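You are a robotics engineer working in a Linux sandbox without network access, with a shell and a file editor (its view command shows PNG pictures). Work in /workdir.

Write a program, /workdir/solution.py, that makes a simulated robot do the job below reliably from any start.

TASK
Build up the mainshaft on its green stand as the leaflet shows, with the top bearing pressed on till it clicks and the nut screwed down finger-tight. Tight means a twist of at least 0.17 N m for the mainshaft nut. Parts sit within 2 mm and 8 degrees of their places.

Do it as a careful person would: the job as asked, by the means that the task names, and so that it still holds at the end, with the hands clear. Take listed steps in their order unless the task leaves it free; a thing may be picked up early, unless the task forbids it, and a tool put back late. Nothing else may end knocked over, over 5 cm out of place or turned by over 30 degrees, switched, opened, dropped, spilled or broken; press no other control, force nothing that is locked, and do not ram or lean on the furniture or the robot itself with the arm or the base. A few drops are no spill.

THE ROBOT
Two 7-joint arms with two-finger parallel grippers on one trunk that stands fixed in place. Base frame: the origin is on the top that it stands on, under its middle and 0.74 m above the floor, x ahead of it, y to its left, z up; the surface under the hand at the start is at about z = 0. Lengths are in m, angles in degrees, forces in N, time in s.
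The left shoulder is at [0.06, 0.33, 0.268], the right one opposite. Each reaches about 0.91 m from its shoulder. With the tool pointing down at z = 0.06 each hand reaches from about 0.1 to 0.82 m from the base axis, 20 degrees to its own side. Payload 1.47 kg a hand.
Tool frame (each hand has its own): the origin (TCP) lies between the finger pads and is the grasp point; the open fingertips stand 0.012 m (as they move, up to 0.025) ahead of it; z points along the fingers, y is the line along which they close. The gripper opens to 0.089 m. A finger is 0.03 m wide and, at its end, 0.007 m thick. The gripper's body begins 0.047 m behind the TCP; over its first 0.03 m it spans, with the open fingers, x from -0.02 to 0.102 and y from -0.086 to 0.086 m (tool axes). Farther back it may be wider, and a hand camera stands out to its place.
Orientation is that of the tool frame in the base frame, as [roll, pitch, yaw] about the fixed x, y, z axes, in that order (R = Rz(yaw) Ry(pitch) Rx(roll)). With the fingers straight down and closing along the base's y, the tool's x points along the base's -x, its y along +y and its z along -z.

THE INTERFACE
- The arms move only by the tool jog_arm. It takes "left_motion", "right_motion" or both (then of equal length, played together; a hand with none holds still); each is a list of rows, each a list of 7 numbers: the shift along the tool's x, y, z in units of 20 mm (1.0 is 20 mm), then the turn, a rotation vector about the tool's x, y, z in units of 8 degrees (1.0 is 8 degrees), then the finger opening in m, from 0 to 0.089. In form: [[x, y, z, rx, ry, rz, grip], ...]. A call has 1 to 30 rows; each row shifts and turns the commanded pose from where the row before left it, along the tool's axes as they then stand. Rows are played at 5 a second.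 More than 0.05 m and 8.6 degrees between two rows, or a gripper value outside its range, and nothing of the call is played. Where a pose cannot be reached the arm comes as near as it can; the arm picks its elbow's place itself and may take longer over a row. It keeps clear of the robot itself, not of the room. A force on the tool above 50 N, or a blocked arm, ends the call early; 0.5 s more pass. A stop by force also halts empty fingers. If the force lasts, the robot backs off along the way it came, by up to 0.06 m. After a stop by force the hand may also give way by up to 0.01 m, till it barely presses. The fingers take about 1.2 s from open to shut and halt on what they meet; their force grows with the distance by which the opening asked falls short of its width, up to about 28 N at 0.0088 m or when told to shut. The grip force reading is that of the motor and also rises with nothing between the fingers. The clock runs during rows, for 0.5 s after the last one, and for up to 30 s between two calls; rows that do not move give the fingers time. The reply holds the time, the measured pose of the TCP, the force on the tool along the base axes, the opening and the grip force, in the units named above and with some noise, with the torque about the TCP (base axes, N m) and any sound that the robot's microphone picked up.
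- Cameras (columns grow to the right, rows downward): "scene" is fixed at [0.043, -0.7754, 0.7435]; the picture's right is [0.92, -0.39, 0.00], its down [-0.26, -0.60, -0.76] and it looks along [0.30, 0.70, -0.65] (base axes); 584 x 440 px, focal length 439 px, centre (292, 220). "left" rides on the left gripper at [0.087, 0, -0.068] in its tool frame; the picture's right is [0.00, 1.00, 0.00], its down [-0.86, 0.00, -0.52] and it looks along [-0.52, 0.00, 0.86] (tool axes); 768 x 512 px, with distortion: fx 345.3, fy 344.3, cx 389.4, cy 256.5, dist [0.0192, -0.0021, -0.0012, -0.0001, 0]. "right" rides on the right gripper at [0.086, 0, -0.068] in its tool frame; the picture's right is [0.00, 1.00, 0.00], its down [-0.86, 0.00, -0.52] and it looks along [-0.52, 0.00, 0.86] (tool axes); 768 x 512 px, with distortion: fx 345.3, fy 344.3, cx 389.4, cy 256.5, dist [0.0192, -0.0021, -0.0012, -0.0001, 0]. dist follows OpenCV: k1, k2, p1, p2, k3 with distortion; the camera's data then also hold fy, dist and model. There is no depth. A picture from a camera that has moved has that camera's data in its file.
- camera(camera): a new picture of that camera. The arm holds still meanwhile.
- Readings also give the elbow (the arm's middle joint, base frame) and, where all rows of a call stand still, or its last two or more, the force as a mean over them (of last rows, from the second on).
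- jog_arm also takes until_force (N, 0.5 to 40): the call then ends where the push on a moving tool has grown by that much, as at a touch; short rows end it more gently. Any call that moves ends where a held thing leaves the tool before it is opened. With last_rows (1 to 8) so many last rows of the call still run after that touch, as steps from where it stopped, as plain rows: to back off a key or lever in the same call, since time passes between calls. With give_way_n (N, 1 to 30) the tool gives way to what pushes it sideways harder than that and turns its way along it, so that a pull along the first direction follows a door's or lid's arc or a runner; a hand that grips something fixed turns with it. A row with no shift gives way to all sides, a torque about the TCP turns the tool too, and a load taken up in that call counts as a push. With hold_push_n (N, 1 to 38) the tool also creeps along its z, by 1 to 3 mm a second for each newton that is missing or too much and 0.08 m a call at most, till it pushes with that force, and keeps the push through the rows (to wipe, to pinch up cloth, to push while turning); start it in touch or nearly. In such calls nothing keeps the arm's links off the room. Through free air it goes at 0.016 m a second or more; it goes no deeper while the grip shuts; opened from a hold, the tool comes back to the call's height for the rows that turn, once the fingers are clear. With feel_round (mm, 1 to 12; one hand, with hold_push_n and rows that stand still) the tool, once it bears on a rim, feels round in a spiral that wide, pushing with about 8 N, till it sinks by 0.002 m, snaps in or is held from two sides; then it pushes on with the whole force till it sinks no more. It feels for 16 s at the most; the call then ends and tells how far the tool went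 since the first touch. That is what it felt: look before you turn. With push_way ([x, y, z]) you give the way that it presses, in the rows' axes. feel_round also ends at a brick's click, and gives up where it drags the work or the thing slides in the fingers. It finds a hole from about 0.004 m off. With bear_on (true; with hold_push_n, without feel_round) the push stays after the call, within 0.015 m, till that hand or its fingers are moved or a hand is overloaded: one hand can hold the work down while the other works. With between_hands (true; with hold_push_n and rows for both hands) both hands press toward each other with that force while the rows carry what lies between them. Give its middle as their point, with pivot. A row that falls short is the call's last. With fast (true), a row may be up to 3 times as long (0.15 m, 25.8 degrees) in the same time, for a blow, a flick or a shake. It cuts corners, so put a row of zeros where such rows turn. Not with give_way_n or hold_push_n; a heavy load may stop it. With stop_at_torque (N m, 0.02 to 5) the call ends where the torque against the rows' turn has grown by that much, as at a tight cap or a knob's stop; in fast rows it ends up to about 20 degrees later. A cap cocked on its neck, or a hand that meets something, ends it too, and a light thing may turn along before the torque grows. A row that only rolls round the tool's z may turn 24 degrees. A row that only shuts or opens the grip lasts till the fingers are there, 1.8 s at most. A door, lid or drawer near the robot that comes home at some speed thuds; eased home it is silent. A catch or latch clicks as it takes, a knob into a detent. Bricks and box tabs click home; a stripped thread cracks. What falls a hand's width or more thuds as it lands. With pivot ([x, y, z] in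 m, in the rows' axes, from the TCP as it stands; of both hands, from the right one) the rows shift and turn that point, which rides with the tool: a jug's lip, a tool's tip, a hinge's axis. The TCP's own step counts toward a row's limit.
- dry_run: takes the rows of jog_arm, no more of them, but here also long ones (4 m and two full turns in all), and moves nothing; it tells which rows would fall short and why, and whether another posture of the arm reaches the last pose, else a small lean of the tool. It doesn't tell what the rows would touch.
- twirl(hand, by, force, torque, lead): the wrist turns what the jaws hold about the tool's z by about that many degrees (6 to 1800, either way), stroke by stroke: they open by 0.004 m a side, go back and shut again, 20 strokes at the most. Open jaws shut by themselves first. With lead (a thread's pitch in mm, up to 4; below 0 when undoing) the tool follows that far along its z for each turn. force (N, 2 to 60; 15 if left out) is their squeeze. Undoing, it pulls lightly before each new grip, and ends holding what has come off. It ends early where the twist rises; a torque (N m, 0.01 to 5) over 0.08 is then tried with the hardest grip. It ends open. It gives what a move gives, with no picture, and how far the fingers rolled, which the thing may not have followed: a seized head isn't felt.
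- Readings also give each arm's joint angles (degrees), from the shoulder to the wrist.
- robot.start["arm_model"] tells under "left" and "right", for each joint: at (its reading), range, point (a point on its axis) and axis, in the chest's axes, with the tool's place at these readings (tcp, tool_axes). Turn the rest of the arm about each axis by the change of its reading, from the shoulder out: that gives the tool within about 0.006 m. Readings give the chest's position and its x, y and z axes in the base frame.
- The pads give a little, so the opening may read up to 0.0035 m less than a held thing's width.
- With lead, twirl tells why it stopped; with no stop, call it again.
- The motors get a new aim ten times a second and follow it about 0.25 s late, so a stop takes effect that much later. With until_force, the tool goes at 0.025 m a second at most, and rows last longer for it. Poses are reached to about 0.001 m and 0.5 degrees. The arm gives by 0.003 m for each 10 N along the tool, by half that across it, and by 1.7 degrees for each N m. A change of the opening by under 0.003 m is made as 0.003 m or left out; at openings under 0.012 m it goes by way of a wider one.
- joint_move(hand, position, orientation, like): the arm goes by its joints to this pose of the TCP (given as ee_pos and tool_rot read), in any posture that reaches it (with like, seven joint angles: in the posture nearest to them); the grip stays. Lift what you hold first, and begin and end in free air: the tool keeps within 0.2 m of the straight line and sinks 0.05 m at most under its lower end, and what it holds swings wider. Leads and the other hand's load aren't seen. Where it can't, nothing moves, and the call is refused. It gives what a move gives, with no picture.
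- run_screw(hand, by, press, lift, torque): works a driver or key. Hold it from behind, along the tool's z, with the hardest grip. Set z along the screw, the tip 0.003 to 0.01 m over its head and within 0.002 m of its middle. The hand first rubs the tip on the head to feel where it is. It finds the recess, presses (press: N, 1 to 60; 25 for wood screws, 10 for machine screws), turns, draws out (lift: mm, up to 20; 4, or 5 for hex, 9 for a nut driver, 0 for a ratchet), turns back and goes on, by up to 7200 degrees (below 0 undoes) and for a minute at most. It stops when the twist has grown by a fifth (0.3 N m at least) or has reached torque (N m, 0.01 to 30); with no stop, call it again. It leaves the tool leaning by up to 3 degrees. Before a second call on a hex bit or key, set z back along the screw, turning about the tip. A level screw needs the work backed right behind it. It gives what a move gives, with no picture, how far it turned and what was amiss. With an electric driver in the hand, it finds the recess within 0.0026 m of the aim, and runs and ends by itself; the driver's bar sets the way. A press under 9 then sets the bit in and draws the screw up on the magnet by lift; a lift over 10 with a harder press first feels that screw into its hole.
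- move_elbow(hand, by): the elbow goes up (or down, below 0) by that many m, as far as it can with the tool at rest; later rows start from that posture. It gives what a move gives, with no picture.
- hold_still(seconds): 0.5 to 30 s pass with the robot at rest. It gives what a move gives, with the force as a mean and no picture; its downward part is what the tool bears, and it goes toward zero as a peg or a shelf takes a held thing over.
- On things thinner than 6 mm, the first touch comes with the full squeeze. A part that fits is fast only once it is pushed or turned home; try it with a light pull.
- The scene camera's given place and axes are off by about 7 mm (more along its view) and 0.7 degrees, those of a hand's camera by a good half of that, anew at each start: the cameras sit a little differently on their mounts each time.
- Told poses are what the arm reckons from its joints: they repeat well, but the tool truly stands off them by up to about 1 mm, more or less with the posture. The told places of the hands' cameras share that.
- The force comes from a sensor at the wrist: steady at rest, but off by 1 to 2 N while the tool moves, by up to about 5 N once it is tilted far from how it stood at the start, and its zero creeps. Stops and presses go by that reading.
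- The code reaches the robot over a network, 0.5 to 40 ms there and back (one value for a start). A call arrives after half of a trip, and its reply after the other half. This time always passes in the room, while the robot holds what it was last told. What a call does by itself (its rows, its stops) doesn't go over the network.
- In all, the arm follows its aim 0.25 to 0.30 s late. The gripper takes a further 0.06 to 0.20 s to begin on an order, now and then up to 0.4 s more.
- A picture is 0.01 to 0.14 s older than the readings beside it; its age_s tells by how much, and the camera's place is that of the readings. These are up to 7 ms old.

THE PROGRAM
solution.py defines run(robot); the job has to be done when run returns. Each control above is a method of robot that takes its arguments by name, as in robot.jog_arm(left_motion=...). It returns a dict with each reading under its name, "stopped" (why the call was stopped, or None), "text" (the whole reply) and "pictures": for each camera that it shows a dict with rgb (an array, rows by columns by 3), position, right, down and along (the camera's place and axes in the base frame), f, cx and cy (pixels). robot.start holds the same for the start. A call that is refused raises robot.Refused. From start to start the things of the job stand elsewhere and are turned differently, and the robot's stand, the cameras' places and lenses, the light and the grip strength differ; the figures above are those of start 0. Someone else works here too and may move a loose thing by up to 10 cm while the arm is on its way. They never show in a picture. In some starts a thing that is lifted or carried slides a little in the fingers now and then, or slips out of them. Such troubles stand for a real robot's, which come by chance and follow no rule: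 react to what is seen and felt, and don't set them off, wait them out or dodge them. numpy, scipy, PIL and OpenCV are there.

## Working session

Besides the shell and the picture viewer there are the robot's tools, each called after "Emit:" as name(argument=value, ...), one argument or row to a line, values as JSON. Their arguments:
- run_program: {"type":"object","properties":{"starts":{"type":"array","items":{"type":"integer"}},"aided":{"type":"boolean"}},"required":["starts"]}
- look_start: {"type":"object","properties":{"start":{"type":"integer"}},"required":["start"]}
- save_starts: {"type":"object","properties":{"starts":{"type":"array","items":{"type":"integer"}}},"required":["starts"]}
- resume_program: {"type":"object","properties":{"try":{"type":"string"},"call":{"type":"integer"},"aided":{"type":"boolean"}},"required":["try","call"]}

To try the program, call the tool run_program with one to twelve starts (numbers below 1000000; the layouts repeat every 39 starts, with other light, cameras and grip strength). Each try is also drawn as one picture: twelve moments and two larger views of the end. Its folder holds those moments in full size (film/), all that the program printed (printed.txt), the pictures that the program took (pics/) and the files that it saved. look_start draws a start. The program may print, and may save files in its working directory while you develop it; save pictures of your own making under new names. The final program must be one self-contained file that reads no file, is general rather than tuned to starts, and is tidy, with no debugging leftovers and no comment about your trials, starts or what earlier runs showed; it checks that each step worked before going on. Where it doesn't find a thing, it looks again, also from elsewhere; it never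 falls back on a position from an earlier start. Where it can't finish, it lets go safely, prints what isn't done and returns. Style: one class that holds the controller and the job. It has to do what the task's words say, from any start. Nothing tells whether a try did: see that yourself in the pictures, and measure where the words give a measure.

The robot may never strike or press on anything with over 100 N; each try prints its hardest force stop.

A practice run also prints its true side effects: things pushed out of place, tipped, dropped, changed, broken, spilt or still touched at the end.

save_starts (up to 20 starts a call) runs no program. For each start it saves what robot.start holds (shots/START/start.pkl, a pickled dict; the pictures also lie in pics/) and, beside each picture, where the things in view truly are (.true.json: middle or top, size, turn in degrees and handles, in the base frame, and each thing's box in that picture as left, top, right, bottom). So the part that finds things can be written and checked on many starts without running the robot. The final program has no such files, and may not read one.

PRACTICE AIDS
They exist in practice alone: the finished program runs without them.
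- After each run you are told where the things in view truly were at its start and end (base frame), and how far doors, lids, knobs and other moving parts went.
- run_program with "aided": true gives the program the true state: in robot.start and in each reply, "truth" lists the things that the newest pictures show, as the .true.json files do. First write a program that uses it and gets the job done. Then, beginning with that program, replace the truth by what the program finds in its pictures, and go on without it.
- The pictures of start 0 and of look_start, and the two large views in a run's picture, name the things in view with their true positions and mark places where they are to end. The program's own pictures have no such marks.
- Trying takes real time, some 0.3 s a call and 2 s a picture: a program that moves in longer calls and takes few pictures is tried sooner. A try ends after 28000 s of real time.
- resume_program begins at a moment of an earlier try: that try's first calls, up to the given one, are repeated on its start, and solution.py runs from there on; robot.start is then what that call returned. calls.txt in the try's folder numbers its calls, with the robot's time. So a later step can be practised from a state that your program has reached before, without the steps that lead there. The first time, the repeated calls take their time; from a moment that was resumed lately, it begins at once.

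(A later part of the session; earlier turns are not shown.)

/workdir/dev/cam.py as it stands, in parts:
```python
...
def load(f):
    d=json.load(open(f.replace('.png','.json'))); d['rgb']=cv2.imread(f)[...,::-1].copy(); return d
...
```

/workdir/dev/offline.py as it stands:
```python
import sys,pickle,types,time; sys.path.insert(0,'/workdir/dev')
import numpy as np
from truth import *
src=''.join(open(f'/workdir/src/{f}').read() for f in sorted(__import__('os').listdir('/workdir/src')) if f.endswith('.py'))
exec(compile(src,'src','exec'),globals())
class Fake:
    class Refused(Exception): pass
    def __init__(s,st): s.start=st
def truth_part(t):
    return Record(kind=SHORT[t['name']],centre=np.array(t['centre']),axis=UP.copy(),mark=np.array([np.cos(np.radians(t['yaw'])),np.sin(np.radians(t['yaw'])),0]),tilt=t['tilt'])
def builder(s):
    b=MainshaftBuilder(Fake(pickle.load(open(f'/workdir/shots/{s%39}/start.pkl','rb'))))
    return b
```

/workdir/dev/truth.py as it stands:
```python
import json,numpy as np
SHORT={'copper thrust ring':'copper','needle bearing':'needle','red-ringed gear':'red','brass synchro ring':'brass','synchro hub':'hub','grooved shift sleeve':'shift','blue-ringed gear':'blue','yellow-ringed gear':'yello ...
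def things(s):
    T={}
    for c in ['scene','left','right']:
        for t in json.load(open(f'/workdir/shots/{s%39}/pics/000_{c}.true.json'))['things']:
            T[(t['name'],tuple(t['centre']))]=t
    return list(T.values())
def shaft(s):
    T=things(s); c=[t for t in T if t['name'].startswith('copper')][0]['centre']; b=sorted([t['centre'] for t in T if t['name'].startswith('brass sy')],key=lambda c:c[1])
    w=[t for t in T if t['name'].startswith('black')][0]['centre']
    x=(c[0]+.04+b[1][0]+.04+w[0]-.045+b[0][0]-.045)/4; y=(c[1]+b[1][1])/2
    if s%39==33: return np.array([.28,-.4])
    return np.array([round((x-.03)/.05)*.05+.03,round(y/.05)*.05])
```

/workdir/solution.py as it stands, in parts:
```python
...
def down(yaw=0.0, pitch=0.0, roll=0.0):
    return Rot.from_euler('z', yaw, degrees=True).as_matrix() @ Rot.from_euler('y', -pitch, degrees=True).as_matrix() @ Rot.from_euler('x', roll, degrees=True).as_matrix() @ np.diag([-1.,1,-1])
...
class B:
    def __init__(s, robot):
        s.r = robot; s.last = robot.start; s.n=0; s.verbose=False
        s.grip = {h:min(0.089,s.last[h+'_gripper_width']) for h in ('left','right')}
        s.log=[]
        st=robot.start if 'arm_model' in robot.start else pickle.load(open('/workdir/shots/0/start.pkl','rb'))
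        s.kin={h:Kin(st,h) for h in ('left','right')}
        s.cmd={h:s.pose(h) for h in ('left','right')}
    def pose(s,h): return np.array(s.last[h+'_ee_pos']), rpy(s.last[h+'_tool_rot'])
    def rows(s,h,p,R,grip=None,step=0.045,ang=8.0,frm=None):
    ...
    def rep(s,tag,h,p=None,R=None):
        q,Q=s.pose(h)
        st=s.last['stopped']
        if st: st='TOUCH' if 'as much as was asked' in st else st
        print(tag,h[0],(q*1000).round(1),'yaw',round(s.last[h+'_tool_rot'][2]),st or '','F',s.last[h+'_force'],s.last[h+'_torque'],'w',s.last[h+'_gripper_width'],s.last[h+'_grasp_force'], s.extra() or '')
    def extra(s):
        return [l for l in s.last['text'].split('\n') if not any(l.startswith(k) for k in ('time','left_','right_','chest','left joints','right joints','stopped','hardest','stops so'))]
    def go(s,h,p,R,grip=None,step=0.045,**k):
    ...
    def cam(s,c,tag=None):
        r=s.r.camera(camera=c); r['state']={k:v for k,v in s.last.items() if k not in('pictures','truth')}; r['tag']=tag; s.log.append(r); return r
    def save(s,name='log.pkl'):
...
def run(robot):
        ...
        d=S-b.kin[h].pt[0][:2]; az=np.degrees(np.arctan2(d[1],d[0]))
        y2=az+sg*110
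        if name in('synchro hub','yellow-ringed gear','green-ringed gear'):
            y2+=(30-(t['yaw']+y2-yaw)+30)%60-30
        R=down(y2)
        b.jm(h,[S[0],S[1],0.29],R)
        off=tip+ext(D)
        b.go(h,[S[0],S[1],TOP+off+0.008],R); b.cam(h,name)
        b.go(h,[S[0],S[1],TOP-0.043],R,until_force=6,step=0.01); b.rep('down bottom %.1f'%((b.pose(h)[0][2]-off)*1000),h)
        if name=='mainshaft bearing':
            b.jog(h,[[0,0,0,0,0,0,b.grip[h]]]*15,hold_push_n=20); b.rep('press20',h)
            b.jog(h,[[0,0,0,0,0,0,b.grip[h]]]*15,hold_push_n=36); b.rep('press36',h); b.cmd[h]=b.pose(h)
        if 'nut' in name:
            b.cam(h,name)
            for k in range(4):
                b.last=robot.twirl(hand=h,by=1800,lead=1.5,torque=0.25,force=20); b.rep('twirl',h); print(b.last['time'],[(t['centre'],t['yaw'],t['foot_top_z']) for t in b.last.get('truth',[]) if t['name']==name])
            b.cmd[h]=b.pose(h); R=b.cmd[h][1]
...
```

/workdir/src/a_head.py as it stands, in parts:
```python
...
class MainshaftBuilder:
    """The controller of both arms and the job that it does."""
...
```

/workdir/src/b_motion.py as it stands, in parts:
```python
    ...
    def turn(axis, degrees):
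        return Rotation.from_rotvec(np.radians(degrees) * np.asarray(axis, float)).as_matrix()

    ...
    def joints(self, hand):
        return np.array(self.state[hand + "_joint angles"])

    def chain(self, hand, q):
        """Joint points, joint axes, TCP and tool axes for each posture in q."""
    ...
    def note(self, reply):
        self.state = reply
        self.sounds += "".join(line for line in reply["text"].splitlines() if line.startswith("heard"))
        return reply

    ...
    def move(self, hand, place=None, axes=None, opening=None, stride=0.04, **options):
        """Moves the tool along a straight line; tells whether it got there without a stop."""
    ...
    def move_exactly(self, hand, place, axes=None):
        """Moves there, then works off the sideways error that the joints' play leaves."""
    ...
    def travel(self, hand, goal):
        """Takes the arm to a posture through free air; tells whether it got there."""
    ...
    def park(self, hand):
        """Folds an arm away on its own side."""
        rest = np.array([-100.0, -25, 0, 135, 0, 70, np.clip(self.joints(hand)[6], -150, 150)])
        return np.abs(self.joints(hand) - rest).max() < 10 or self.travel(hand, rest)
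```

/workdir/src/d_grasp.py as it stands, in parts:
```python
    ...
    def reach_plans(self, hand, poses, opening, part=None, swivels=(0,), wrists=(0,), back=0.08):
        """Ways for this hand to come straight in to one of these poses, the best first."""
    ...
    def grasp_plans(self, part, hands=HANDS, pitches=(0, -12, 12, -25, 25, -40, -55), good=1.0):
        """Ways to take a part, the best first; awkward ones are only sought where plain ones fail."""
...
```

View /workdir/m2.png

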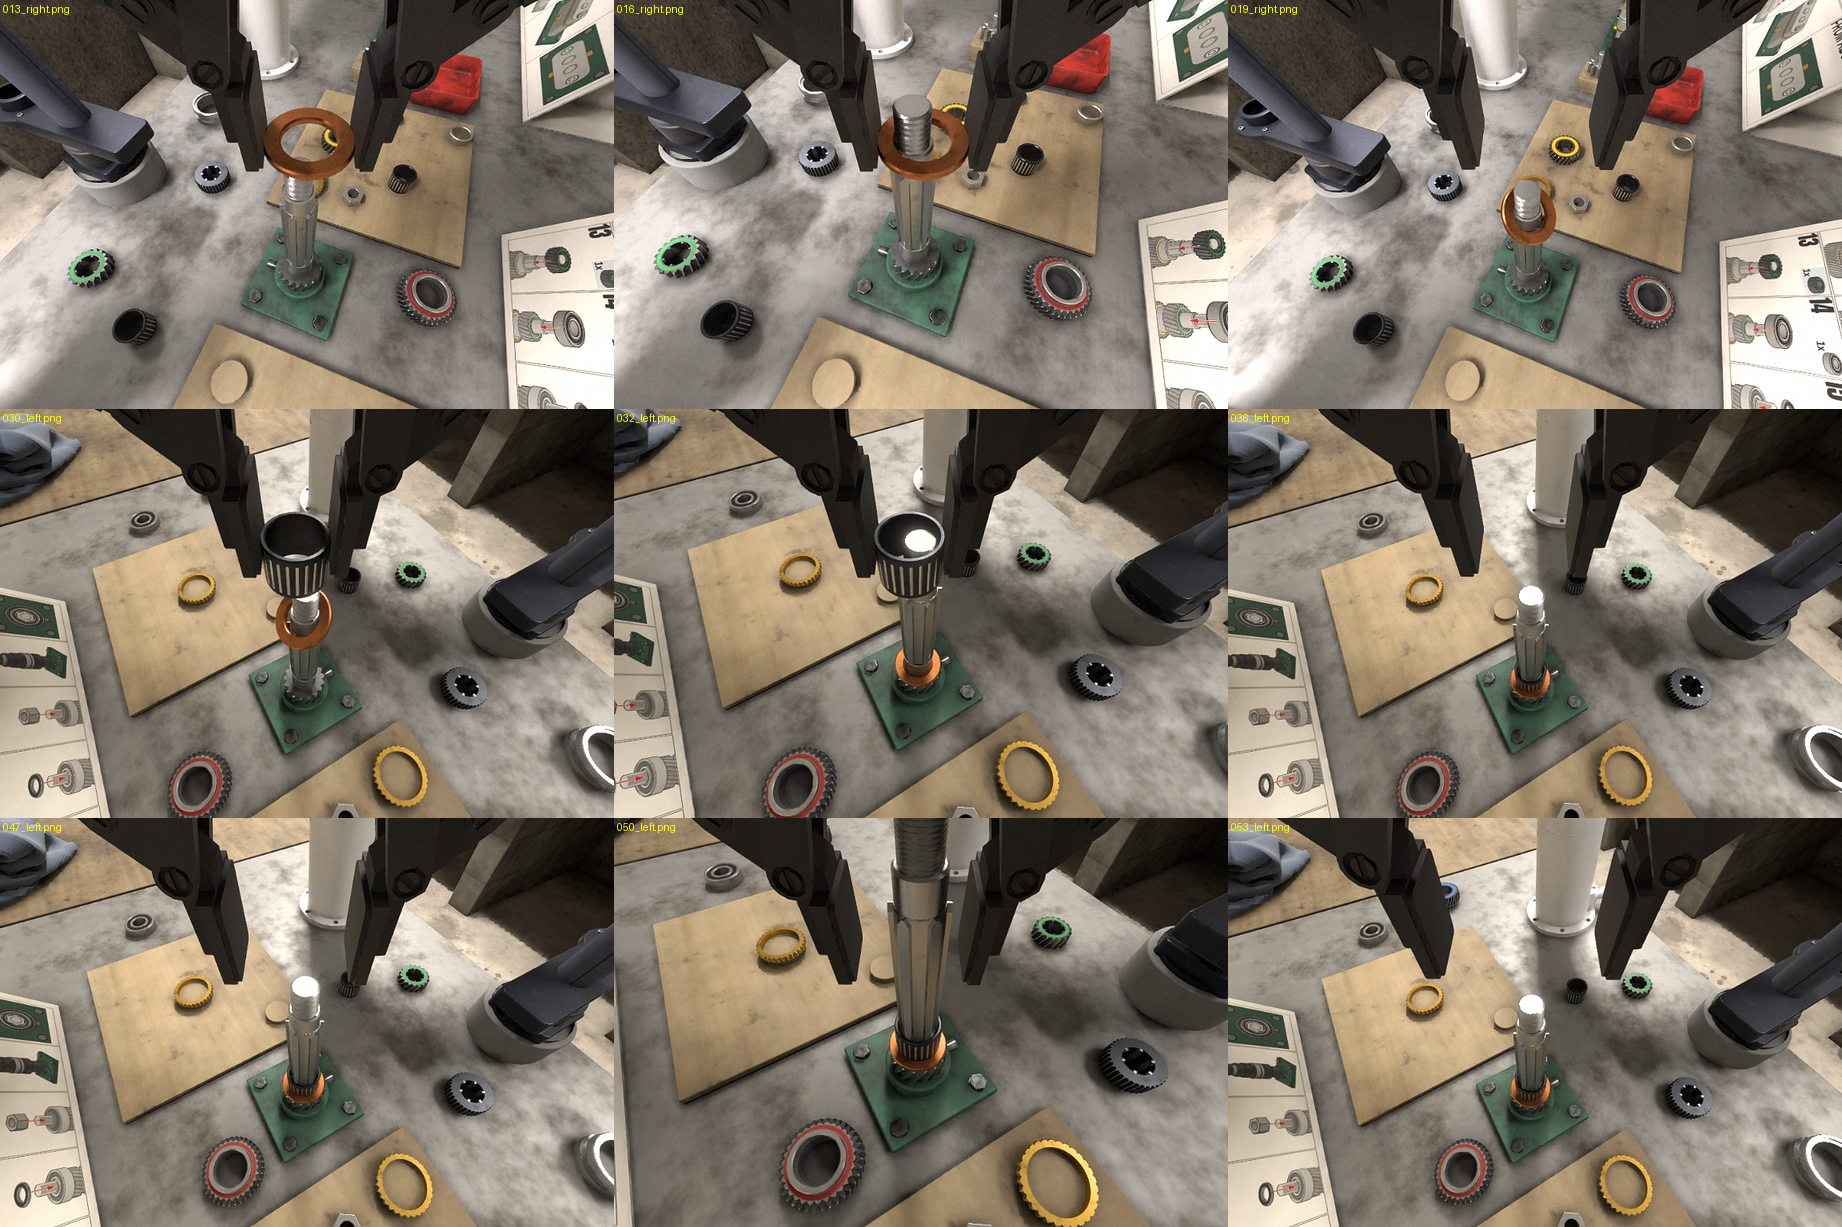

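View /workdir/m.png

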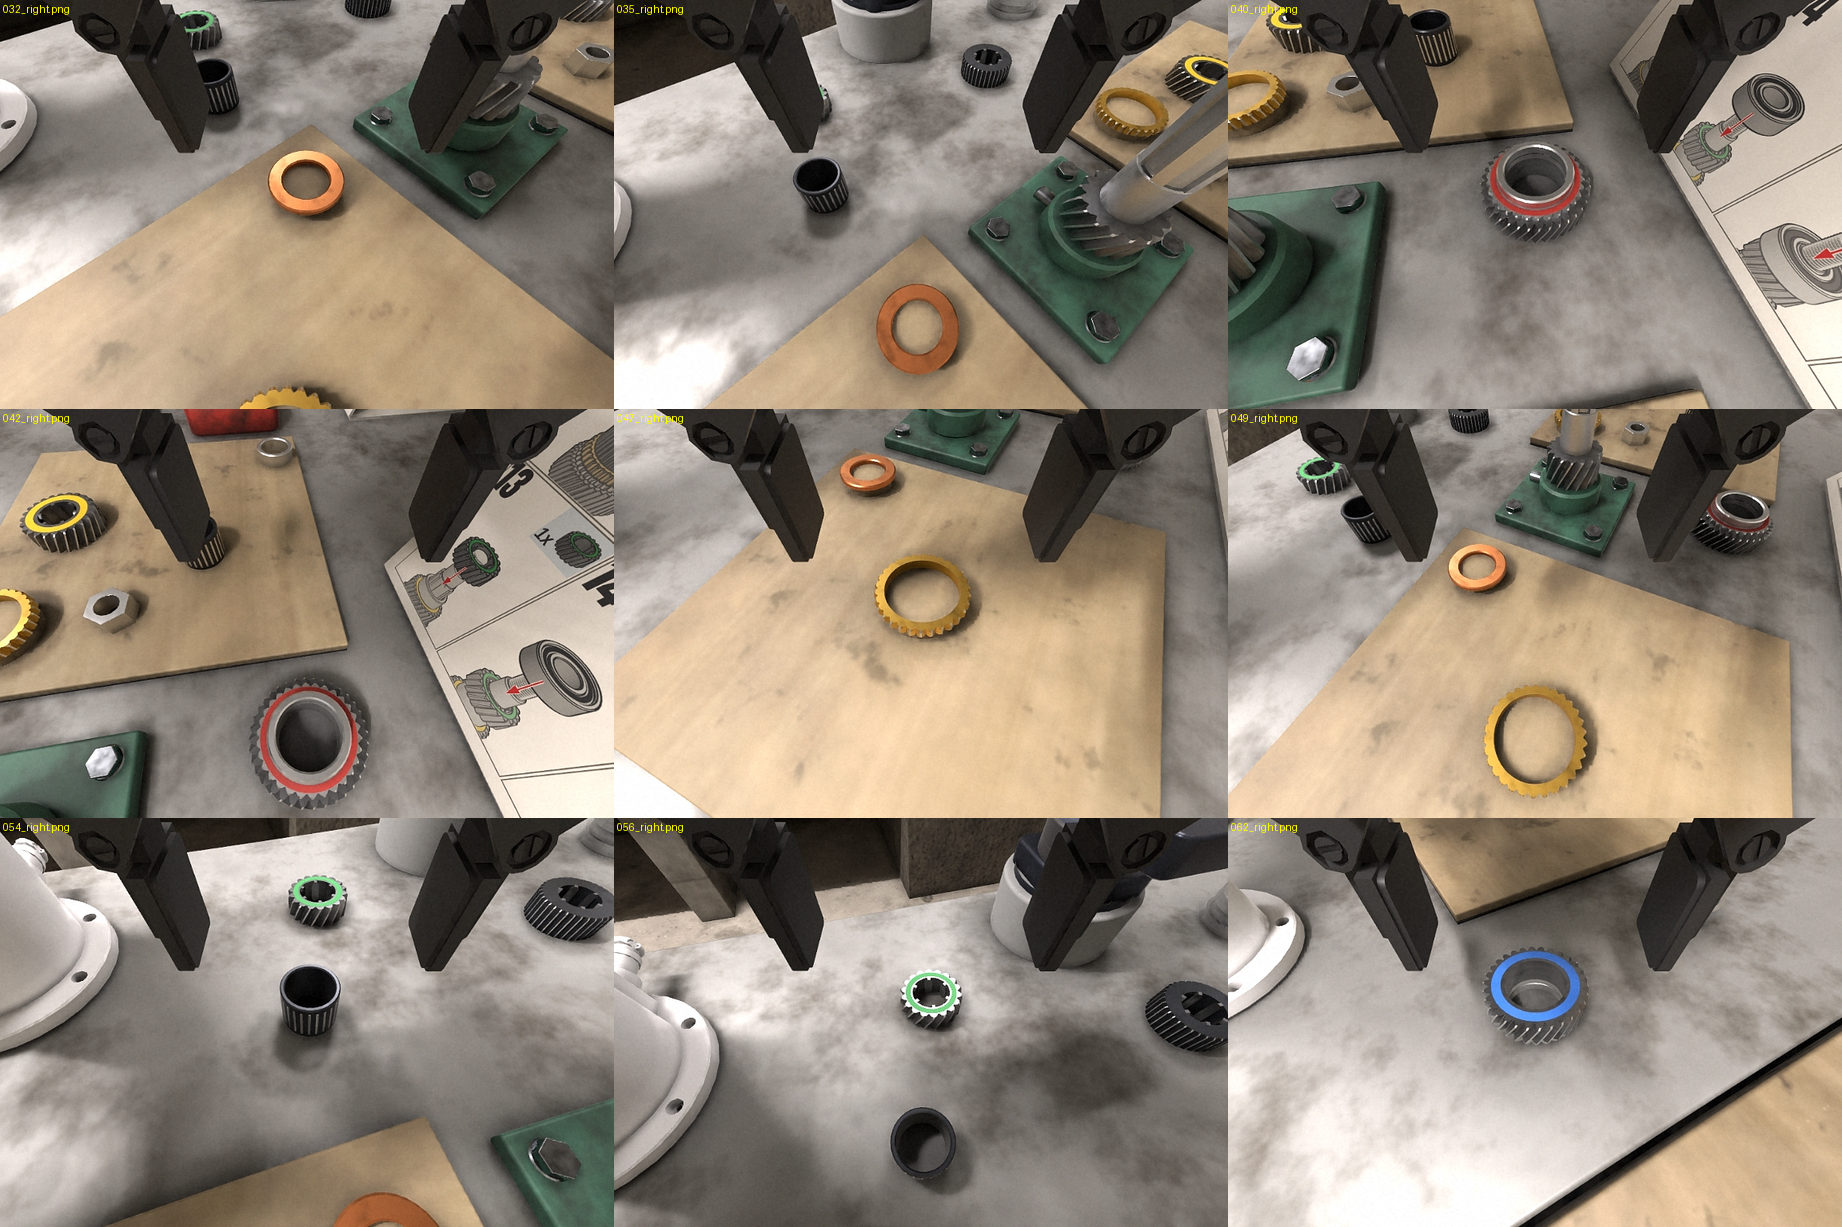

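```bash
cd /workdir; python3 - <<'E'
import sys; sys.path.insert(0,'dev')
from truth import *
T=things(23)
print(T[0]); print(T[3])
for s in range(39):
    T=[t for t in things(s) if t['name'] in SHORT]
    print(s,len(T),shaft(s).round(2),[(SHORT[t['name']],t['tilt']) for t in T if t['tilt']>3])
E
cat runs/008_start32/printed.txt | grep -v '^$' | head -50
```

```text
{'name': 'copper thrust ring', 'centre': [0.256, -0.164, 0.019], 'size': [0.042, 0.042, 0.004], 'yaw': -89.0, 'tilt': 0, 'foot_top_z': [0.017, 0.021], 'box': [335, -2, 372, 41]}
{'name': 'brass synchro ring', 'centre': [0.24, 0.07, 0.02], 'size': [0.05, 0.05, 0.006], 'yaw': -57.0, 'tilt': 0, 'foot_top_z': [0.017, 0.023], 'box': [541, -4, 592, 31]}
0 12 [0.28 0.  ] [('needle', 20)]
1 15 [0.28 0.  ] [('needle', 21), ('blue', 17)]
2 15 [0.28 0.1 ] []
3 14 [ 0.28 -0.1 ] [('red', 17), ('blue', 22)]
4 14 [ 0.28 -0.1 ] [('spacer', 19), ('bearing', 23)]
5 15 [ 0.23 -0.05] [('yellow', 19)]
6 14 [0.28 0.1 ] [('red', 11), ('hub', 14)]
7 14 [ 0.23 -0.05] [('yellow', 13)]
8 15 [ 0.28 -0.1 ] [('red', 14)]
9 15 [ 0.23 -0.35] []
10 15 [0.28 0.05] [('red', 13)]
11 15 [0.28 0.  ] [('spacer', 22), ('nut', 90)]
12 14 [0.28 0.  ] [('hub', 22), ('blue', 15), ('spacer', 25)]
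13 15 [ 0.28 -0.1 ] []
14 13 [0.28 0.1 ] [('green', 23)]
15 15 [ 0.28 -0.1 ] [('hub', 22)]
16 15 [ 0.28 -0.1 ] [('hub', 18)]
17 15 [0.28 0.  ] [('needle', 90), ('bearing', 19)]
18 13 [ 0.28 -0.1 ] [('needle', 20)]
19 15 [ 0.23 -0.05] [('hub', 22), ('green', 20)]
20 14 [0.28 0.  ] []
21 15 [0.28 0.1 ] []
22 15 [ 0.28 -0.2 ] [('spacer', 20)]
23 15 [ 0.28 -0.05] []
24 15 [0.28 0.05] [('needle', 25)]
25 15 [0.28 0.  ] [('yellow', 13), ('green', 16)]
26 15 [0.23 0.05] [('needle', 22), ('needle', 26)]
27 15 [0.28 0.  ] [('shift', 13), ('spacer', 20)]
28 15 [ 0.23 -0.25] [('blue', 15)]
29 15 [0.23 0.1 ] [('spacer', 30)]
30 15 [0.28 0.  ] [('needle', 21), ('blue', 19)]
31 14 [ 0.28 -0.1 ] [('spacer', 26), ('green', 24)]
32 14 [0.28 0.  ] []
33 15 [ 0.28 -0.4 ] []
34 14 [ 0.28 -0.4 ] [('spacer', 24)]
35 15 [0.28 0.  ] [('needle', 20)]
36 15 [ 0.28 -0.05] []
37 15 [ 0.28 -0.1 ] []
38 15 [ 0.28 -0.1 ] [('needle', 21), ('bearing', 16)]
===== copper thrust ring right
grasp r [ 248.2 -106.8   38.3] yaw -40  F [0.3, -0.3, 0.0] [0.04, 0.04, 0.01] w 0.0413 27.9 
down bottom 142.9 r [279.8   0.3 164.6] yaw -14  F [0.1, -0.1, -0.4] [0.01, 0.02, 0.01] w 0.0413 27.6 
released r [279.8   0.3 165.8] yaw -14  F [0.2, -0.2, 0.0] [0.02, 0.03, 0.01] w 0.054 0.1 
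[([0.28, 0.0, 0.056], 0, -57.0, [0.054, 0.058])]
===== needle bearing left
grasp l [429.  285.   47.8] yaw 0  F [-0.2, -0.1, 0.7] [0.05, -0.02, 0.0] w 0.0307 28.1 
down bottom 171.9 l [280.6  -0.3 210.5] yaw 14 TOUCH F [-0.9, 1.3, 1.4] [0.0, -0.02, 0.01] w 0.0192 0.2 
released l [ 2.805e+02 -1.000e-01  2.104e+02] yaw 14  F [-0.4, 0.0, 0.1] [0.0, -0.06, 0.0] w 0.0432 0.1 
[]
===== red-ringed gear left
grasp l [339.9  85.2  34.2] yaw 49  F [-1.8, 1.5, 0.7] [-0.03, -0.01, 0.01] w 0.0569 28.0 
down bottom 139.1 l [280.5   0.6 164.5] yaw 14  F [0.0, -0.2, -2.4] [0.02, 0.01, 0.01] w 0.0569 27.6 
go l [280.5   0.5 164.6] yaw 14  F [-0.2, 0.0, 0.2] [-0.01, -0.02, 0.0] w 0.0688 0.0 ['heard: thud']
released l [280.5   0.5 164.6] yaw 14  F [-0.2, 0.0, 0.2] [-0.01, -0.02, 0.0] w 0.0688 0.0 ['heard: thud']
[([0.28, 0.001, 0.071], 0, -20.0, [0.058, 0.084])]
===== brass synchro ring left
grasp l [239.9 120.6  38.6] yaw 41  F [-0.7, 0.3, 0.9] [0.0, -0.05, 0.01] w 0.0499 28.0 
down bottom 143.5 l [ 2.802e+02 -2.000e-01  1.651e+02] yaw 14  F [-0.1, 0.1, -0.3] [-0.03, -0.02, 0.01] w 0.0499 28.3 
released l [2.798e+02 2.000e-01 1.653e+02] yaw 14  F [-0.2, 0.1, 0.2] [-0.01, -0.02, 0.0] w 0.0619 0.0 
[([0.28, 0.001, 0.081], 0, -87.0, [0.078, 0.084])]
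===== synchro hub right
grasp r [ 436.1 -210.8   39.8] yaw 0  F [0.1, -0.1, 0.7] [0.02, -0.06, 0.01] w 0.0451 27.7 
down bottom 135.3 r [280.    0.  165.6] yaw 3  F [-0.1, 0.1, -1.5] [-0.02, -0.01, 0.01] w 0.0451 27.7 
released r [ 2.800e+02 -1.000e-01  1.658e+02] yaw 3  F [-0.1, 0.2, 0.4] [-0.04, -0.02, 0.01] w 0.0569 0.1 
[([0.28, 0.0, 0.093], 0, -152.0, [0.084, 0.102])]
===== grooved shift sleeve right
refused right [np.float64(0.06), np.float64(0.128), 0.28] [ 90.  -4.   0. 113.  -0.  71.  90.] it found no way there; nothing moved
```

```bash
cd /workdir; cat > dev/x1.py <<'E'

# ---- aided physics experiment
import sys, pickle, time
sys.path.insert(0,'/workdir/dev')
import truth as TR
class X(MainshaftBuilder):
    def rep(s,tag,h):
        r=s.state; st=r['stopped']
        if st: st='TOUCH' if 'as much as was asked' in st else st
        ex=[l for l in r['text'].split('\n') if not any(l.startswith(k) for k in ('time','left_','right_','chest','left joints','right joints','stopped','hardest','stops so'))]
        print(' ',tag,h[0],' '.join('%.1f'%(v*1000) for v in r[h+'_ee_pos']),st or '','F',r[h+'_force'],r[h+'_torque'][2],'w',r[h+'_gripper_width'],r[h+'_grasp_force'],ex or '')
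    def cam(s,h,tag):
        r=s.robot.camera(camera=h); s.log.append(dict(tag=tag,hand=h,pic=r['pictures'][h],truth=r['truth'],pose=s.pose(h),opening=s.state[h+'_gripper_width'])); return r['truth']
    def go(s,start):
        s.log=[]
        s.stand=TR.shaft(start); S=s.stand
        s.parts=[Record(kind=TR.SHORT[t['name']],centre=np.array(t['centre']),axis=UP.copy(),mark=s.turn(UP,t['yaw'])[:,0]) for t in TR.things(start) if t['name'] in TR.SHORT]
        s.boards=[Record(centre=np.array(t['centre'][:2]),yaw=t['yaw'],half=0.125) for t in TR.things(start) if 'board' in t['name']]
        for h in HANDS: print('park',s.park(h))
        for h in HANDS:
            poses=[Record(place=np.r_[S,0.166],axes=s.down(y),pitch=0,lift=0) for y in range(0,360,30)]
            s.arms[h].over_shaft=s.reach_plans(h,poses,0.05,swivels=(0,-35,35),back=0.11)
            print(h,len(s.arms[h].over_shaft),[p.hover.round() for p in s.arms[h].over_shaft[:1]])
        for kind,seat in STEPS:
            K=KINDS[kind]
            for attempt in range(3):
                part=next(p for p in s.parts if p.kind==kind)
                plan=s.grasp_plans(part,hands=[h for h in HANDS if s.arms[h].over_shaft],pitches=(0,))[0]
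                h=plan.hand; arm=s.arms[h]
                print('==',kind,h,'t',s.state['time'])
                s.park(HANDS[h=='left'])
                if abs(arm.opening-plan.opening)>0.003: s.move(h,opening=plan.opening)
                if not s.travel(h,plan.hover): print('no way'); return
                T=s.cam(h,'hover '+kind)
                t=min([t for t in T if TR.SHORT.get(t['name'])==kind],key=lambda t:np.linalg.norm(t['centre']-part.centre))
                if np.linalg.norm(t['centre']-part.centre)>0.002:
                    print('moved',t); part.centre=np.array(t['centre']); part.mark=s.turn(UP,t['yaw'])[:,0]; continue
                s.move(h,plan.place+0.02*plan.way,plan.axes)
                s.move(h,plan.place,until_force=8)
                s.move(h,opening=K.width-0.012); s.rep('grasp',h)
                s.move(h,plan.place+plan.back*plan.way,stride=0.02); s.rep('lift',h)
                if s.state[h+'_grasp_force']<10: s.move(h,opening=plan.opening); continue
                break
            s.parts.remove(part)
            arm.held=Record(kind=kind,centre=plan.axes.T@(part.centre-plan.place))
            o=arm.over_shaft[0]
            if not s.travel(h,o.hover): print('no way'); return
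            off=arm.held.centre[2]+K.height/2
            s.move_exactly(h,np.r_[S,SHAFT_TOP+off+0.008],o.axes)
            T=s.cam(h,'held '+kind)
            t=[t for t in T if TR.SHORT.get(t['name'])==kind and t['centre'][2]>0.2]
            if not t: print('lost',[(t['centre'],t['tilt']) for t in T if TR.SHORT.get(t['name'])==kind]); s.rep('lost',h); return
            t=t[0]; print('  held',t['centre'],t['tilt'],t['yaw'],t['foot_top_z'])
            aim=S-(np.array(t['centre'][:2])-S) if np.abs(np.array(t['centre'][:2])-S).max()>0.0015 else S
            low=max(0.165,seat+off-0.002)
            for k in range(5):
                ok=s.move(h,np.r_[aim,low],stride=0.01,until_force=5); s.rep('down bottom %.1f'%((s.pose(h)[0][2]-off)*1000),h)
                if ok or kind not in SPLINED or s.pose(h)[0][2]-off<seat+0.003: break
                s.move(h,np.r_[aim,s.pose(h)[0][2]+0.004]); s.move(h,axes=s.turn(UP,20)@arm.aim[1])
            if kind=='bearing':
                for f in (15,25,37):
                    s.note(s.robot.jog_arm(**{h+'_motion':[[0,0,0,0,0,0,arm.opening]]*15},hold_push_n=f)); s.rep('press%d bottom %.1f'%(f,(s.pose(h)[0][2]-off)*1000),h)
                    arm.aim=s.pose(h)
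                    if 'click' in s.state['text']: break
            if kind=='nut':
                for k in range(5):
                    s.note(s.robot.twirl(hand=h,by=1800,lead=1.5,torque=0.25,force=20)); s.rep('twirl',h)
                    print([(t['centre'],t['yaw'],t['tilt'],t['foot_top_z']) for t in s.cam(h,'twirled') if 'mainshaft nut' in t['name']],s.state['time'])
                    if 'twist' in s.state['text']: break
                arm.aim=s.pose(h)
            s.move(h,opening=K.width+0.01); s.rep('released',h); arm.held=None
            s.stack_top=max(s.stack_top,seat+K.height)
            s.move(h,np.r_[S,0.24])
            T=s.cam(h,'placed '+kind)
            print('  ->',[(t['centre'],t['tilt'],t['yaw'],t['foot_top_z']) for t in T if np.hypot(*(t['centre'][:2]-S))<0.03 and TR.SHORT.get(t['name'])==kind],'seat',seat)
            s.move(h,np.r_[S,0.276])
        for h in HANDS: s.park(h)
def run(robot):
    import os
    x=X(robot)
    try: x.go(int(os.getcwd().split('start')[-1]))
    finally: pickle.dump(x.log,open('log.pkl','wb'))
E
cat src/*.py dev/x1.py > solution.py; python3 -c "import ast;ast.parse(open('solution.py').read())"
```

```text
(no output)
```

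Emit:
run_program(
  starts=[23],
  aided=true,
)

```text
start 23: the program crashed; ended at 10 s after 4 calls; force stops 0; side effects: none; picture: runs/009_start23/film.png
truly, at the start (base frame, m): copper thrust ring middle [0.256, -0.164, 0.019], turned -89.0 degrees; needle bearing middle [0.36, 0.12, 0.022], turned 148.0 degrees; red-ringed gear middle [0.416, -0.018, 0.013], turned -113.0 degrees; brass synchro ring middle [0.24, 0.07, 0.02], turned -57.0 degrees; synchro hub middle [0.115, 0.038, 0.009], turned -3.0 degrees; grooved shift sleeve middle [0.044, 0.16, 0.012], turned 107.0 degrees; brass synchro ring middle [0.342, -0.247, 0.02], turned -23.0 degrees; needle bearing middle [0.143, -0.158, 0.013], turned -33.0 degrees; blue-ringed gear middle [0.234, -0.468, 0.013], turned 33.0 degrees; yellow-ringed gear middle [0.258, 0.161, 0.018], turned 150.0 degrees; distance sleeve middle [0.427, 0.24, 0.015], turned 33.0 degrees; green-ringed gear middle [0.053, -0.125, 0.008], turned 20.0 degrees; black lock washer middle [0.325, 0.24, 0.019], turned 53.0 degrees; mainshaft bearing middle [0.377, -0.439, 0.007], turned 17.0 degrees; mainshaft nut middle [0.306, 0.074, 0.016], turned -32.0 degrees; mainshaft leaflet middle [0.599, -0.112, 0.133], turned -87.0 degrees
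truly, at the end (base frame, m): copper thrust ring middle [0.256, -0.164, 0.019], turned -89.0 degrees; needle bearing middle [0.36, 0.12, 0.022], turned 148.0 degrees; red-ringed gear middle [0.416, -0.018, 0.013], turned -113.0 degrees; brass synchro ring middle [0.24, 0.07, 0.02], turned -57.0 degrees; synchro hub middle [0.115, 0.038, 0.009], turned -3.0 degrees; grooved shift sleeve middle [0.044, 0.16, 0.012], turned 107.0 degrees; brass synchro ring middle [0.342, -0.247, 0.02], turned -23.0 degrees; needle bearing middle [0.143, -0.158, 0.013], turned -33.0 degrees; blue-ringed gear middle [0.234, -0.468, 0.013], turned 33.0 degrees; yellow-ringed gear middle [0.258, 0.161, 0.018], turned 150.0 degrees; distance sleeve middle [0.427, 0.24, 0.015], turned 33.0 degrees; green-ringed gear middle [0.053, -0.125, 0.008], turned 20.0 degrees; black lock washer middle [0.325, 0.24, 0.019], turned 53.0 degrees; mainshaft bearing middle [0.377, -0.439, 0.007], turned 17.0 degrees; mainshaft nut middle [0.306, 0.074, 0.016], turned -32.0 degrees; pump cover middle [0.29, 0.53, 0.069], turned -90.0 degrees
park True
park True
left 0 []
right 0 []
Traceback (most recent call last):
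  File "solution.py", line 550, in run
    try: x.go(int(os.getcwd().split('start')[-1]))
         ~~~~^^^^^^^^^^^^^^^^^^^^^^^^^^^^^^^^^^^^^
  File "solution.py", line 497, in go
    plan=s.grasp_plans(part,hands=[h for h in HANDS if s.arms[h].over_shaft],pitches=(0,))[0]
         ~~~~~~~~~~~~~~~~~~~~~~~~~~~~~~~~~~~~~~~~~~~~~~~~~~~~~~~~~~~~~~~~~~~~~~~~~~~~~~~~~^^^
IndexError: list index out of range
```

```bash
cd /workdir; sed -i 's/np.r_\[S,0.166\]/np.r_[S,0.176]/; s/back=0.11/back=0.10/' dev/x1.py; cat src/*.py dev/x1.py > solution.py
cat > t.py <<'E'
exec(open('dev/offline.py').read())
for s in (23,9,28,33,2):
    b=builder(s); b.stand=S=shaft(s)
    for h in HANDS:
        o=HANDS[h=='left']; b.state=dict(b.state); b.state[o+'_joint angles']=[-100,-25,0,135,0,70,0]
        poses=[Record(place=np.r_[S,0.176],axes=b.down(y),pitch=0,lift=0) for y in range(0,360,30)]
        P=b.reach_plans(h,poses,0.05,swivels=(0,-35,35),back=0.10)
        print(s,h,len(P),[(p.hover.round(),round(p.cost,2)) for p in P[:2]], sorted(set(round(np.degrees(np.arctan2(-p.axes[1,0],-p.axes[0,0]))) for p in P)))
print(b.arms['left'].range)
E
python3 t.py
```

```text
23 left 33 [(array([ 60.,  -7.,  -0., 117.,  -0.,  70., 150.]), np.float64(1.17)), (array([ 60.,  -7.,  -0., 117.,  -0.,  70., 120.]), np.float64(1.17))] [-150, -120, -90, -30, 0, 30, 60, 90, 120, 150, 180]
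23 right 35 [(array([  52.,  -24.,   -0.,  132.,    0.,   72., -128.]), np.float64(1.17)), (array([ 52., -24.,  -0., 132.,   0.,  72., 142.]), np.float64(1.17))] [-150, -120, -90, -60, -30, 0, 30, 60, 90, 120, 150, 180]
9 left 0 [] []
9 right 18 [(array([ -7., -66.,  -0., 154.,  -0.,  91.,  83.]), np.float64(1.17)), (array([ -7., -66.,  -0., 154.,  -0.,  91., 113.]), np.float64(1.17))] [-150, -120, -90, -60, -30, 30, 60, 90, 120, 150, 180]
28 left 14 [(array([ 74.,  27.,   0.,  74.,   0.,  80., 134.]), np.float64(1.17)), (array([ 74.,  27.,   0.,  74.,   0.,  80., 104.]), np.float64(1.17))] [-150, -120, -90, 90, 180]
28 right 33 [(array([ 25., -61.,  -0., 153.,   0.,  89.,  25.]), np.float64(1.17)), (array([ 25., -61.,  -0., 153.,   0.,  89.,  -5.]), np.float64(1.17))] [-150, -120, -90, -60, -30, 0, 30, 60, 90, 120, 150, 180]
33 left 0 [] []
33 right 36 [(array([-18., -51.,  -0., 149.,  -0.,  82.,  72.]), np.float64(1.17)), (array([-18., -51.,  -0., 149.,  -0.,  82.,  42.]), np.float64(1.17))] [-150, -120, -90, -60, -30, 0, 30, 60, 90, 120, 150, 180]
2 left 34 [(array([ 46., -31.,  -0., 138.,   0.,  74., -74.]), np.float64(1.17)), (array([  46.,  -31.,   -0.,  138.,    0.,   74., -104.]), np.float64(1.17))] [-150, -120, -90, -60, -30, 0, 30, 60, 90, 120, 150, 180]
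2 right 33 [(array([  63.,    1.,    0.,  108.,    0.,   71., -147.]), np.float64(1.17)), (array([  63.,    1.,    0.,  108.,    0.,   71., -117.]), np.float64(1.17))] [-150, -120, -90, -60, -30, 0, 30, 90, 120, 150, 180]
[[-175.  175.]
 [-116.  118.]
 [-175.  175.]
 [  -3.  181.]
 [-175.  175.]
 [ -95.  178.]
 [-175.  175.]]
```

Emit:
run_program(
  starts=[23],
  aided=true,
)

```text
start 23: the program ran to its end; ended at 156 s after 128 calls; force stops 0; side effects: ms sleeve is still touched; picture: runs/010_start23/film.png
truly, at the start (base frame, m): copper thrust ring middle [0.256, -0.164, 0.019], turned -89.0 degrees; needle bearing middle [0.36, 0.12, 0.022], turned 148.0 degrees; red-ringed gear middle [0.416, -0.018, 0.013], turned -113.0 degrees; brass synchro ring middle [0.24, 0.07, 0.02], turned -57.0 degrees; synchro hub middle [0.115, 0.038, 0.009], turned -3.0 degrees; grooved shift sleeve middle [0.044, 0.16, 0.012], turned 107.0 degrees; brass synchro ring middle [0.342, -0.247, 0.02], turned -23.0 degrees; needle bearing middle [0.143, -0.158, 0.013], turned -33.0 degrees; blue-ringed gear middle [0.234, -0.468, 0.013], turned 33.0 degrees; yellow-ringed gear middle [0.258, 0.161, 0.018], turned 150.0 degrees; distance sleeve middle [0.427, 0.24, 0.015], turned 33.0 degrees; green-ringed gear middle [0.053, -0.125, 0.008], turned 20.0 degrees; black lock washer middle [0.325, 0.24, 0.019], turned 53.0 degrees; mainshaft bearing middle [0.377, -0.439, 0.007], turned 17.0 degrees; mainshaft nut middle [0.306, 0.074, 0.016], turned -32.0 degrees; mainshaft leaflet middle [0.599, -0.112, 0.133], turned -87.0 degrees
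truly, at the end (base frame, m): grooved shift sleeve middle [0.211, -0.151, 0.252], turned 148.0 degrees; needle bearing middle [0.143, -0.158, 0.013], turned -33.0 degrees; blue-ringed gear middle [0.234, -0.468, 0.013], turned 33.0 degrees; yellow-ringed gear middle [0.258, 0.161, 0.018], turned 150.0 degrees; distance sleeve middle [0.427, 0.24, 0.015], turned 33.0 degrees; green-ringed gear middle [0.053, -0.125, 0.008], turned 20.0 degrees; black lock washer middle [0.325, 0.24, 0.019], turned 53.0 degrees; mainshaft bearing middle [0.377, -0.439, 0.007], turned 17.0 degrees; mainshaft nut middle [0.306, 0.074, 0.016], turned -32.0 degrees; right gear board middle [0.342, -0.247, 0.009], turned -89.0 degrees; left gear board middle [0.325, 0.155, 0.009], turned -90.0 degrees; mainshaft leaflet middle [0.599, -0.112, 0.133], turned -87.0 degrees
9.6  F [0.0, 0.0, -0.3] -0.01 w 0.0408 27.1 
  held [0.281, -0.05, 0.218] 0 46.0 [0.216, 0.22]
  down bottom 142.1 l 280.6 -49.9 164.8  F [0.1, 0.2, -0.2] 0.01 w 0.0408 27.3 
  released l 280.5 -49.9 164.7  F [0.2, 0.3, 0.2] 0.01 w 0.0516 0.1 
  -> [([0.28, -0.05, 0.056], 0, 50.0, [0.054, 0.058])] seat 0.054
== needle left t 36.8
  grasp l 359.8 120.0 46.4  F [0.4, -0.2, 0.5] 0.01 w 0.0308 28.2 
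  lift l 359.5 120.3 126.6  F [0.1, -0.2, -0.5] 0.0 w 0.0308 28.0 
  held [0.28, -0.05, 0.229] 0 178.0 [0.216, 0.242]
  down bottom 127.6 l 280.2 -49.8 165.2  F [0.2, 0.3, -0.2] 0.0 w 0.0308 28.0 
  released l 280.1 -49.8 165.2  F [0.1, 0.1, 0.2] -0.01 w 0.0408 0.0 
  -> [([0.28, -0.05, 0.071], 0, 177.0, [0.058, 0.084])] seat 0.058
== red left t 57.1
  grasp l 416.1 -17.8 29.9  F [0.1, 0.1, 0.2] 0.02 w 0.0564 27.4 
  lift l 416.2 -17.6 109.1  F [0.0, 0.1, -3.0] 0.0 w 0.0564 27.8 
  held [0.28, -0.05, 0.229] 0 -128.0 [0.215, 0.242]
  down bottom 135.8 l 280.0 -49.5 165.2  F [0.1, -0.1, -2.8] 0.0 w 0.0564 28.1 
  released l 280.1 -50.2 165.7  F [0.0, -0.1, -0.1] 0.0 w 0.0672 0.1 
  -> [([0.28, -0.05, 0.071], 0, -118.0, [0.058, 0.084])] seat 0.058
== brass left t 78.1
  grasp l 240.1 69.8 39.0  F [0.0, 0.1, 0.3] 0.01 w 0.0504 27.8 
  lift l 239.6 70.1 118.8  F [-0.1, 0.1, -0.5] 0.01 w 0.0504 27.7 
  held [0.28, -0.05, 0.219] 1 63.0 [0.215, 0.222]
  down bottom 143.2 l 280.0 -50.0 164.8  F [0.1, 0.0, -0.4] 0.0 w 0.0504 27.9 
  released l 280.0 -50.0 164.7  F [0.1, 0.1, -0.1] 0.01 w 0.0604 0.1 
  -> [([0.28, -0.05, 0.081], 0, 64.0, [0.078, 0.084])] seat 0.078
== hub left t 102.2
  grasp l 115.0 37.5 30.6  F [-0.2, 0.4, 0.1] 0.01 w 0.0452 28.6 
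  lift l 114.7 38.1 110.7  F [-0.1, 0.3, -1.9] -0.01 w 0.0452 29.1 
  held [0.279, -0.05, 0.225] 0 57.0 [0.216, 0.234]
  down bottom 173.1 l 279.8 -49.5 203.4 TOUCH F [-0.1, 0.0, -1.9] 0.0 w 0.0452 27.9 
  down bottom 170.7 l 280.3 -50.2 201.0 TOUCH F [0.6, 0.2, -1.0] 0.0 w 0.0452 27.3 
  down bottom 169.0 l 280.1 -50.4 199.3 TOUCH F [0.3, -0.3, 0.4] -0.04 w 0.0452 27.9 
  down bottom 173.2 l 279.7 -50.2 203.5 TOUCH F [-1.1, 0.1, 0.2] 0.0 w 0.0452 28.2 
  down bottom 173.0 l 279.8 -50.1 203.3 TOUCH F [-0.1, 0.0, -0.2] 0.02 w 0.0452 27.6 
  released l 280.1 -49.2 207.6  F [0.1, 0.0, 0.0] 0.0 w 0.0548 0.0 
  -> [([0.28, -0.049, 0.182], 0, 124.0, [0.173, 0.191])] seat 0.084
== shift left t 139.6
  grasp l 43.3 159.7 34.3  F [-0.1, -0.5, 0.3] 0.02 w 0.0596 28.1 
  lift l 43.6 160.3 114.1  F [-0.1, 0.0, -1.7] 0.0 w 0.0596 28.1 
no way
```

```bash
cd /workdir; tail -32 runs/010_start23/calls.txt | cut -c1-260; head -12 runs/010_start23/printed.txt
```

```text
94 117.4 s jog_arm
95 118.2 s jog_arm
96 118.2 s camera
97 121.0 s jog_arm
98 121.8 s jog_arm
99 123.0 s jog_arm
100 124.2 s jog_arm
101 125.0 s jog_arm
102 128.1 s jog_arm
103 129.3 s jog_arm
104 130.1 s jog_arm
105 131.2 s jog_arm
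106 132.3 s jog_arm
107 133.1 s jog_arm
108 134.1 s jog_arm
109 135.2 s jog_arm
110 136.0 s jog_arm
111 136.8 s jog_arm
112 138.0 s jog_arm
113 138.8 s jog_arm
114 138.8 s camera
115 139.6 s jog_arm
116 141.0 s jog_arm
117 143.4 s joint_move
118 144.7 s joint_move
119 147.5 s joint_move
120 147.5 s camera
121 148.5 s jog_arm
122 149.9 s jog_arm
123 151.3 s jog_arm
124 152.9 s jog_arm
125 155.5 s joint_move
park True
park True
left 33 [array([ 60.,  -7.,  -0., 117.,  -0.,  70., 150.])]
right 35 [array([  52.,  -24.,   -0.,  132.,    0.,   72., -128.])]
== copper left t 9.5
  grasp l 256.0 -164.4 39.6  F [0.3, 0.0, 0.2] -0.01 w 0.0408 27.4 
  lift l 255.9 -164.3 119.6  F [0.0, 0.0, -0.3] -0.01 w 0.0408 27.1 
  held [0.281, -0.05, 0.218] 0 46.0 [0.216, 0.22]
  down bottom 142.1 l 280.6 -49.9 164.8  F [0.1, 0.2, -0.2] 0.01 w 0.0408 27.3 
  released l 280.5 -49.9 164.7  F [0.2, 0.3, 0.2] 0.01 w 0.0516 0.1 
  -> [([0.28, -0.05, 0.056], 0, 50.0, [0.054, 0.058])] seat 0.054
== needle left t 36.8
```

View /workdir/runs/010_start23/film.png

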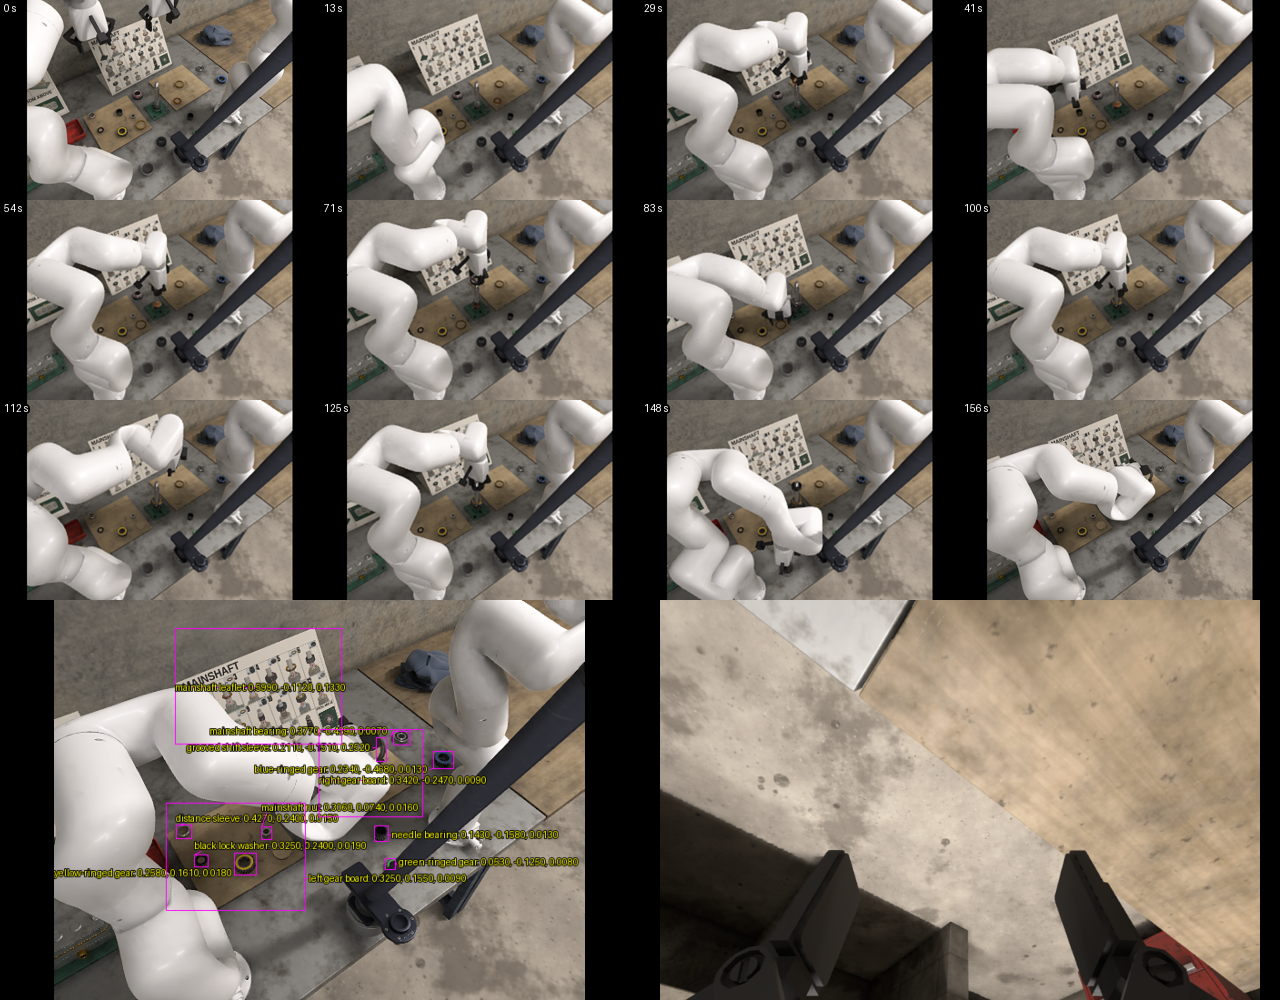

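```bash
cd /workdir; tail -5 runs/010_start23/calls.txt; cat src/*.py > solution.py; cat >> solution.py <<'E'
def run(robot):
    import pickle
    st=pickle.load(open('/workdir/shots/23/start.pkl','rb'))
    robot.start['arm_model']=st['arm_model']
    s=MainshaftBuilder(robot); s.stand=np.array([.28,-.05]); h='left'
    print(s.joints(h), s.pose(h)[0], s.joints('right'))
    q0=s.joints(h)
    goal=np.array([60,-7,0,117,0,70,150.])
    def jm(q):
        _, _, (place,), (axes,) = s.chain(h, q)
        try:
            s.note(robot.joint_move(hand=h, position=place.tolist(), like=q.tolist(),orientation=Rotation.from_matrix(axes).as_euler("xyz", degrees=True).tolist()))
            print('ok',q.round(),s.joints(h),s.state['time']); return True
        except robot.Refused as e: print('refused',q.round(),e)
    if not jm(goal):
        jm((q0+goal)/2); jm(goal)
    for q in ([60,-7,0,117,0,70,-150.],[60,-7,0,117,0,70,170.],[60,-7,0,117,0,70,-170.],[90,-4,0,113,0,71,0.],[80,-4,0,113,0,71,150.],[-100,-25,0,135,0,70,-150]):
        jm(np.array(q,float))
    s.arms[h].aim=s.pose(h); p,R=s.pose(h)
    print(robot.dry_run(left_motion=s.rows(h,p-[0,0,.1],R,0.05,0.04))['text'])
    r=robot.dry_run(left_motion=s.rows(h,p-[0,0.2,.2],R,0.05,0.04)); print(r['text'],list(r))
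E
```

```text
121 148.5 s jog_arm
122 149.9 s jog_arm
123 151.3 s jog_arm
124 152.9 s jog_arm
125 155.5 s joint_move
```

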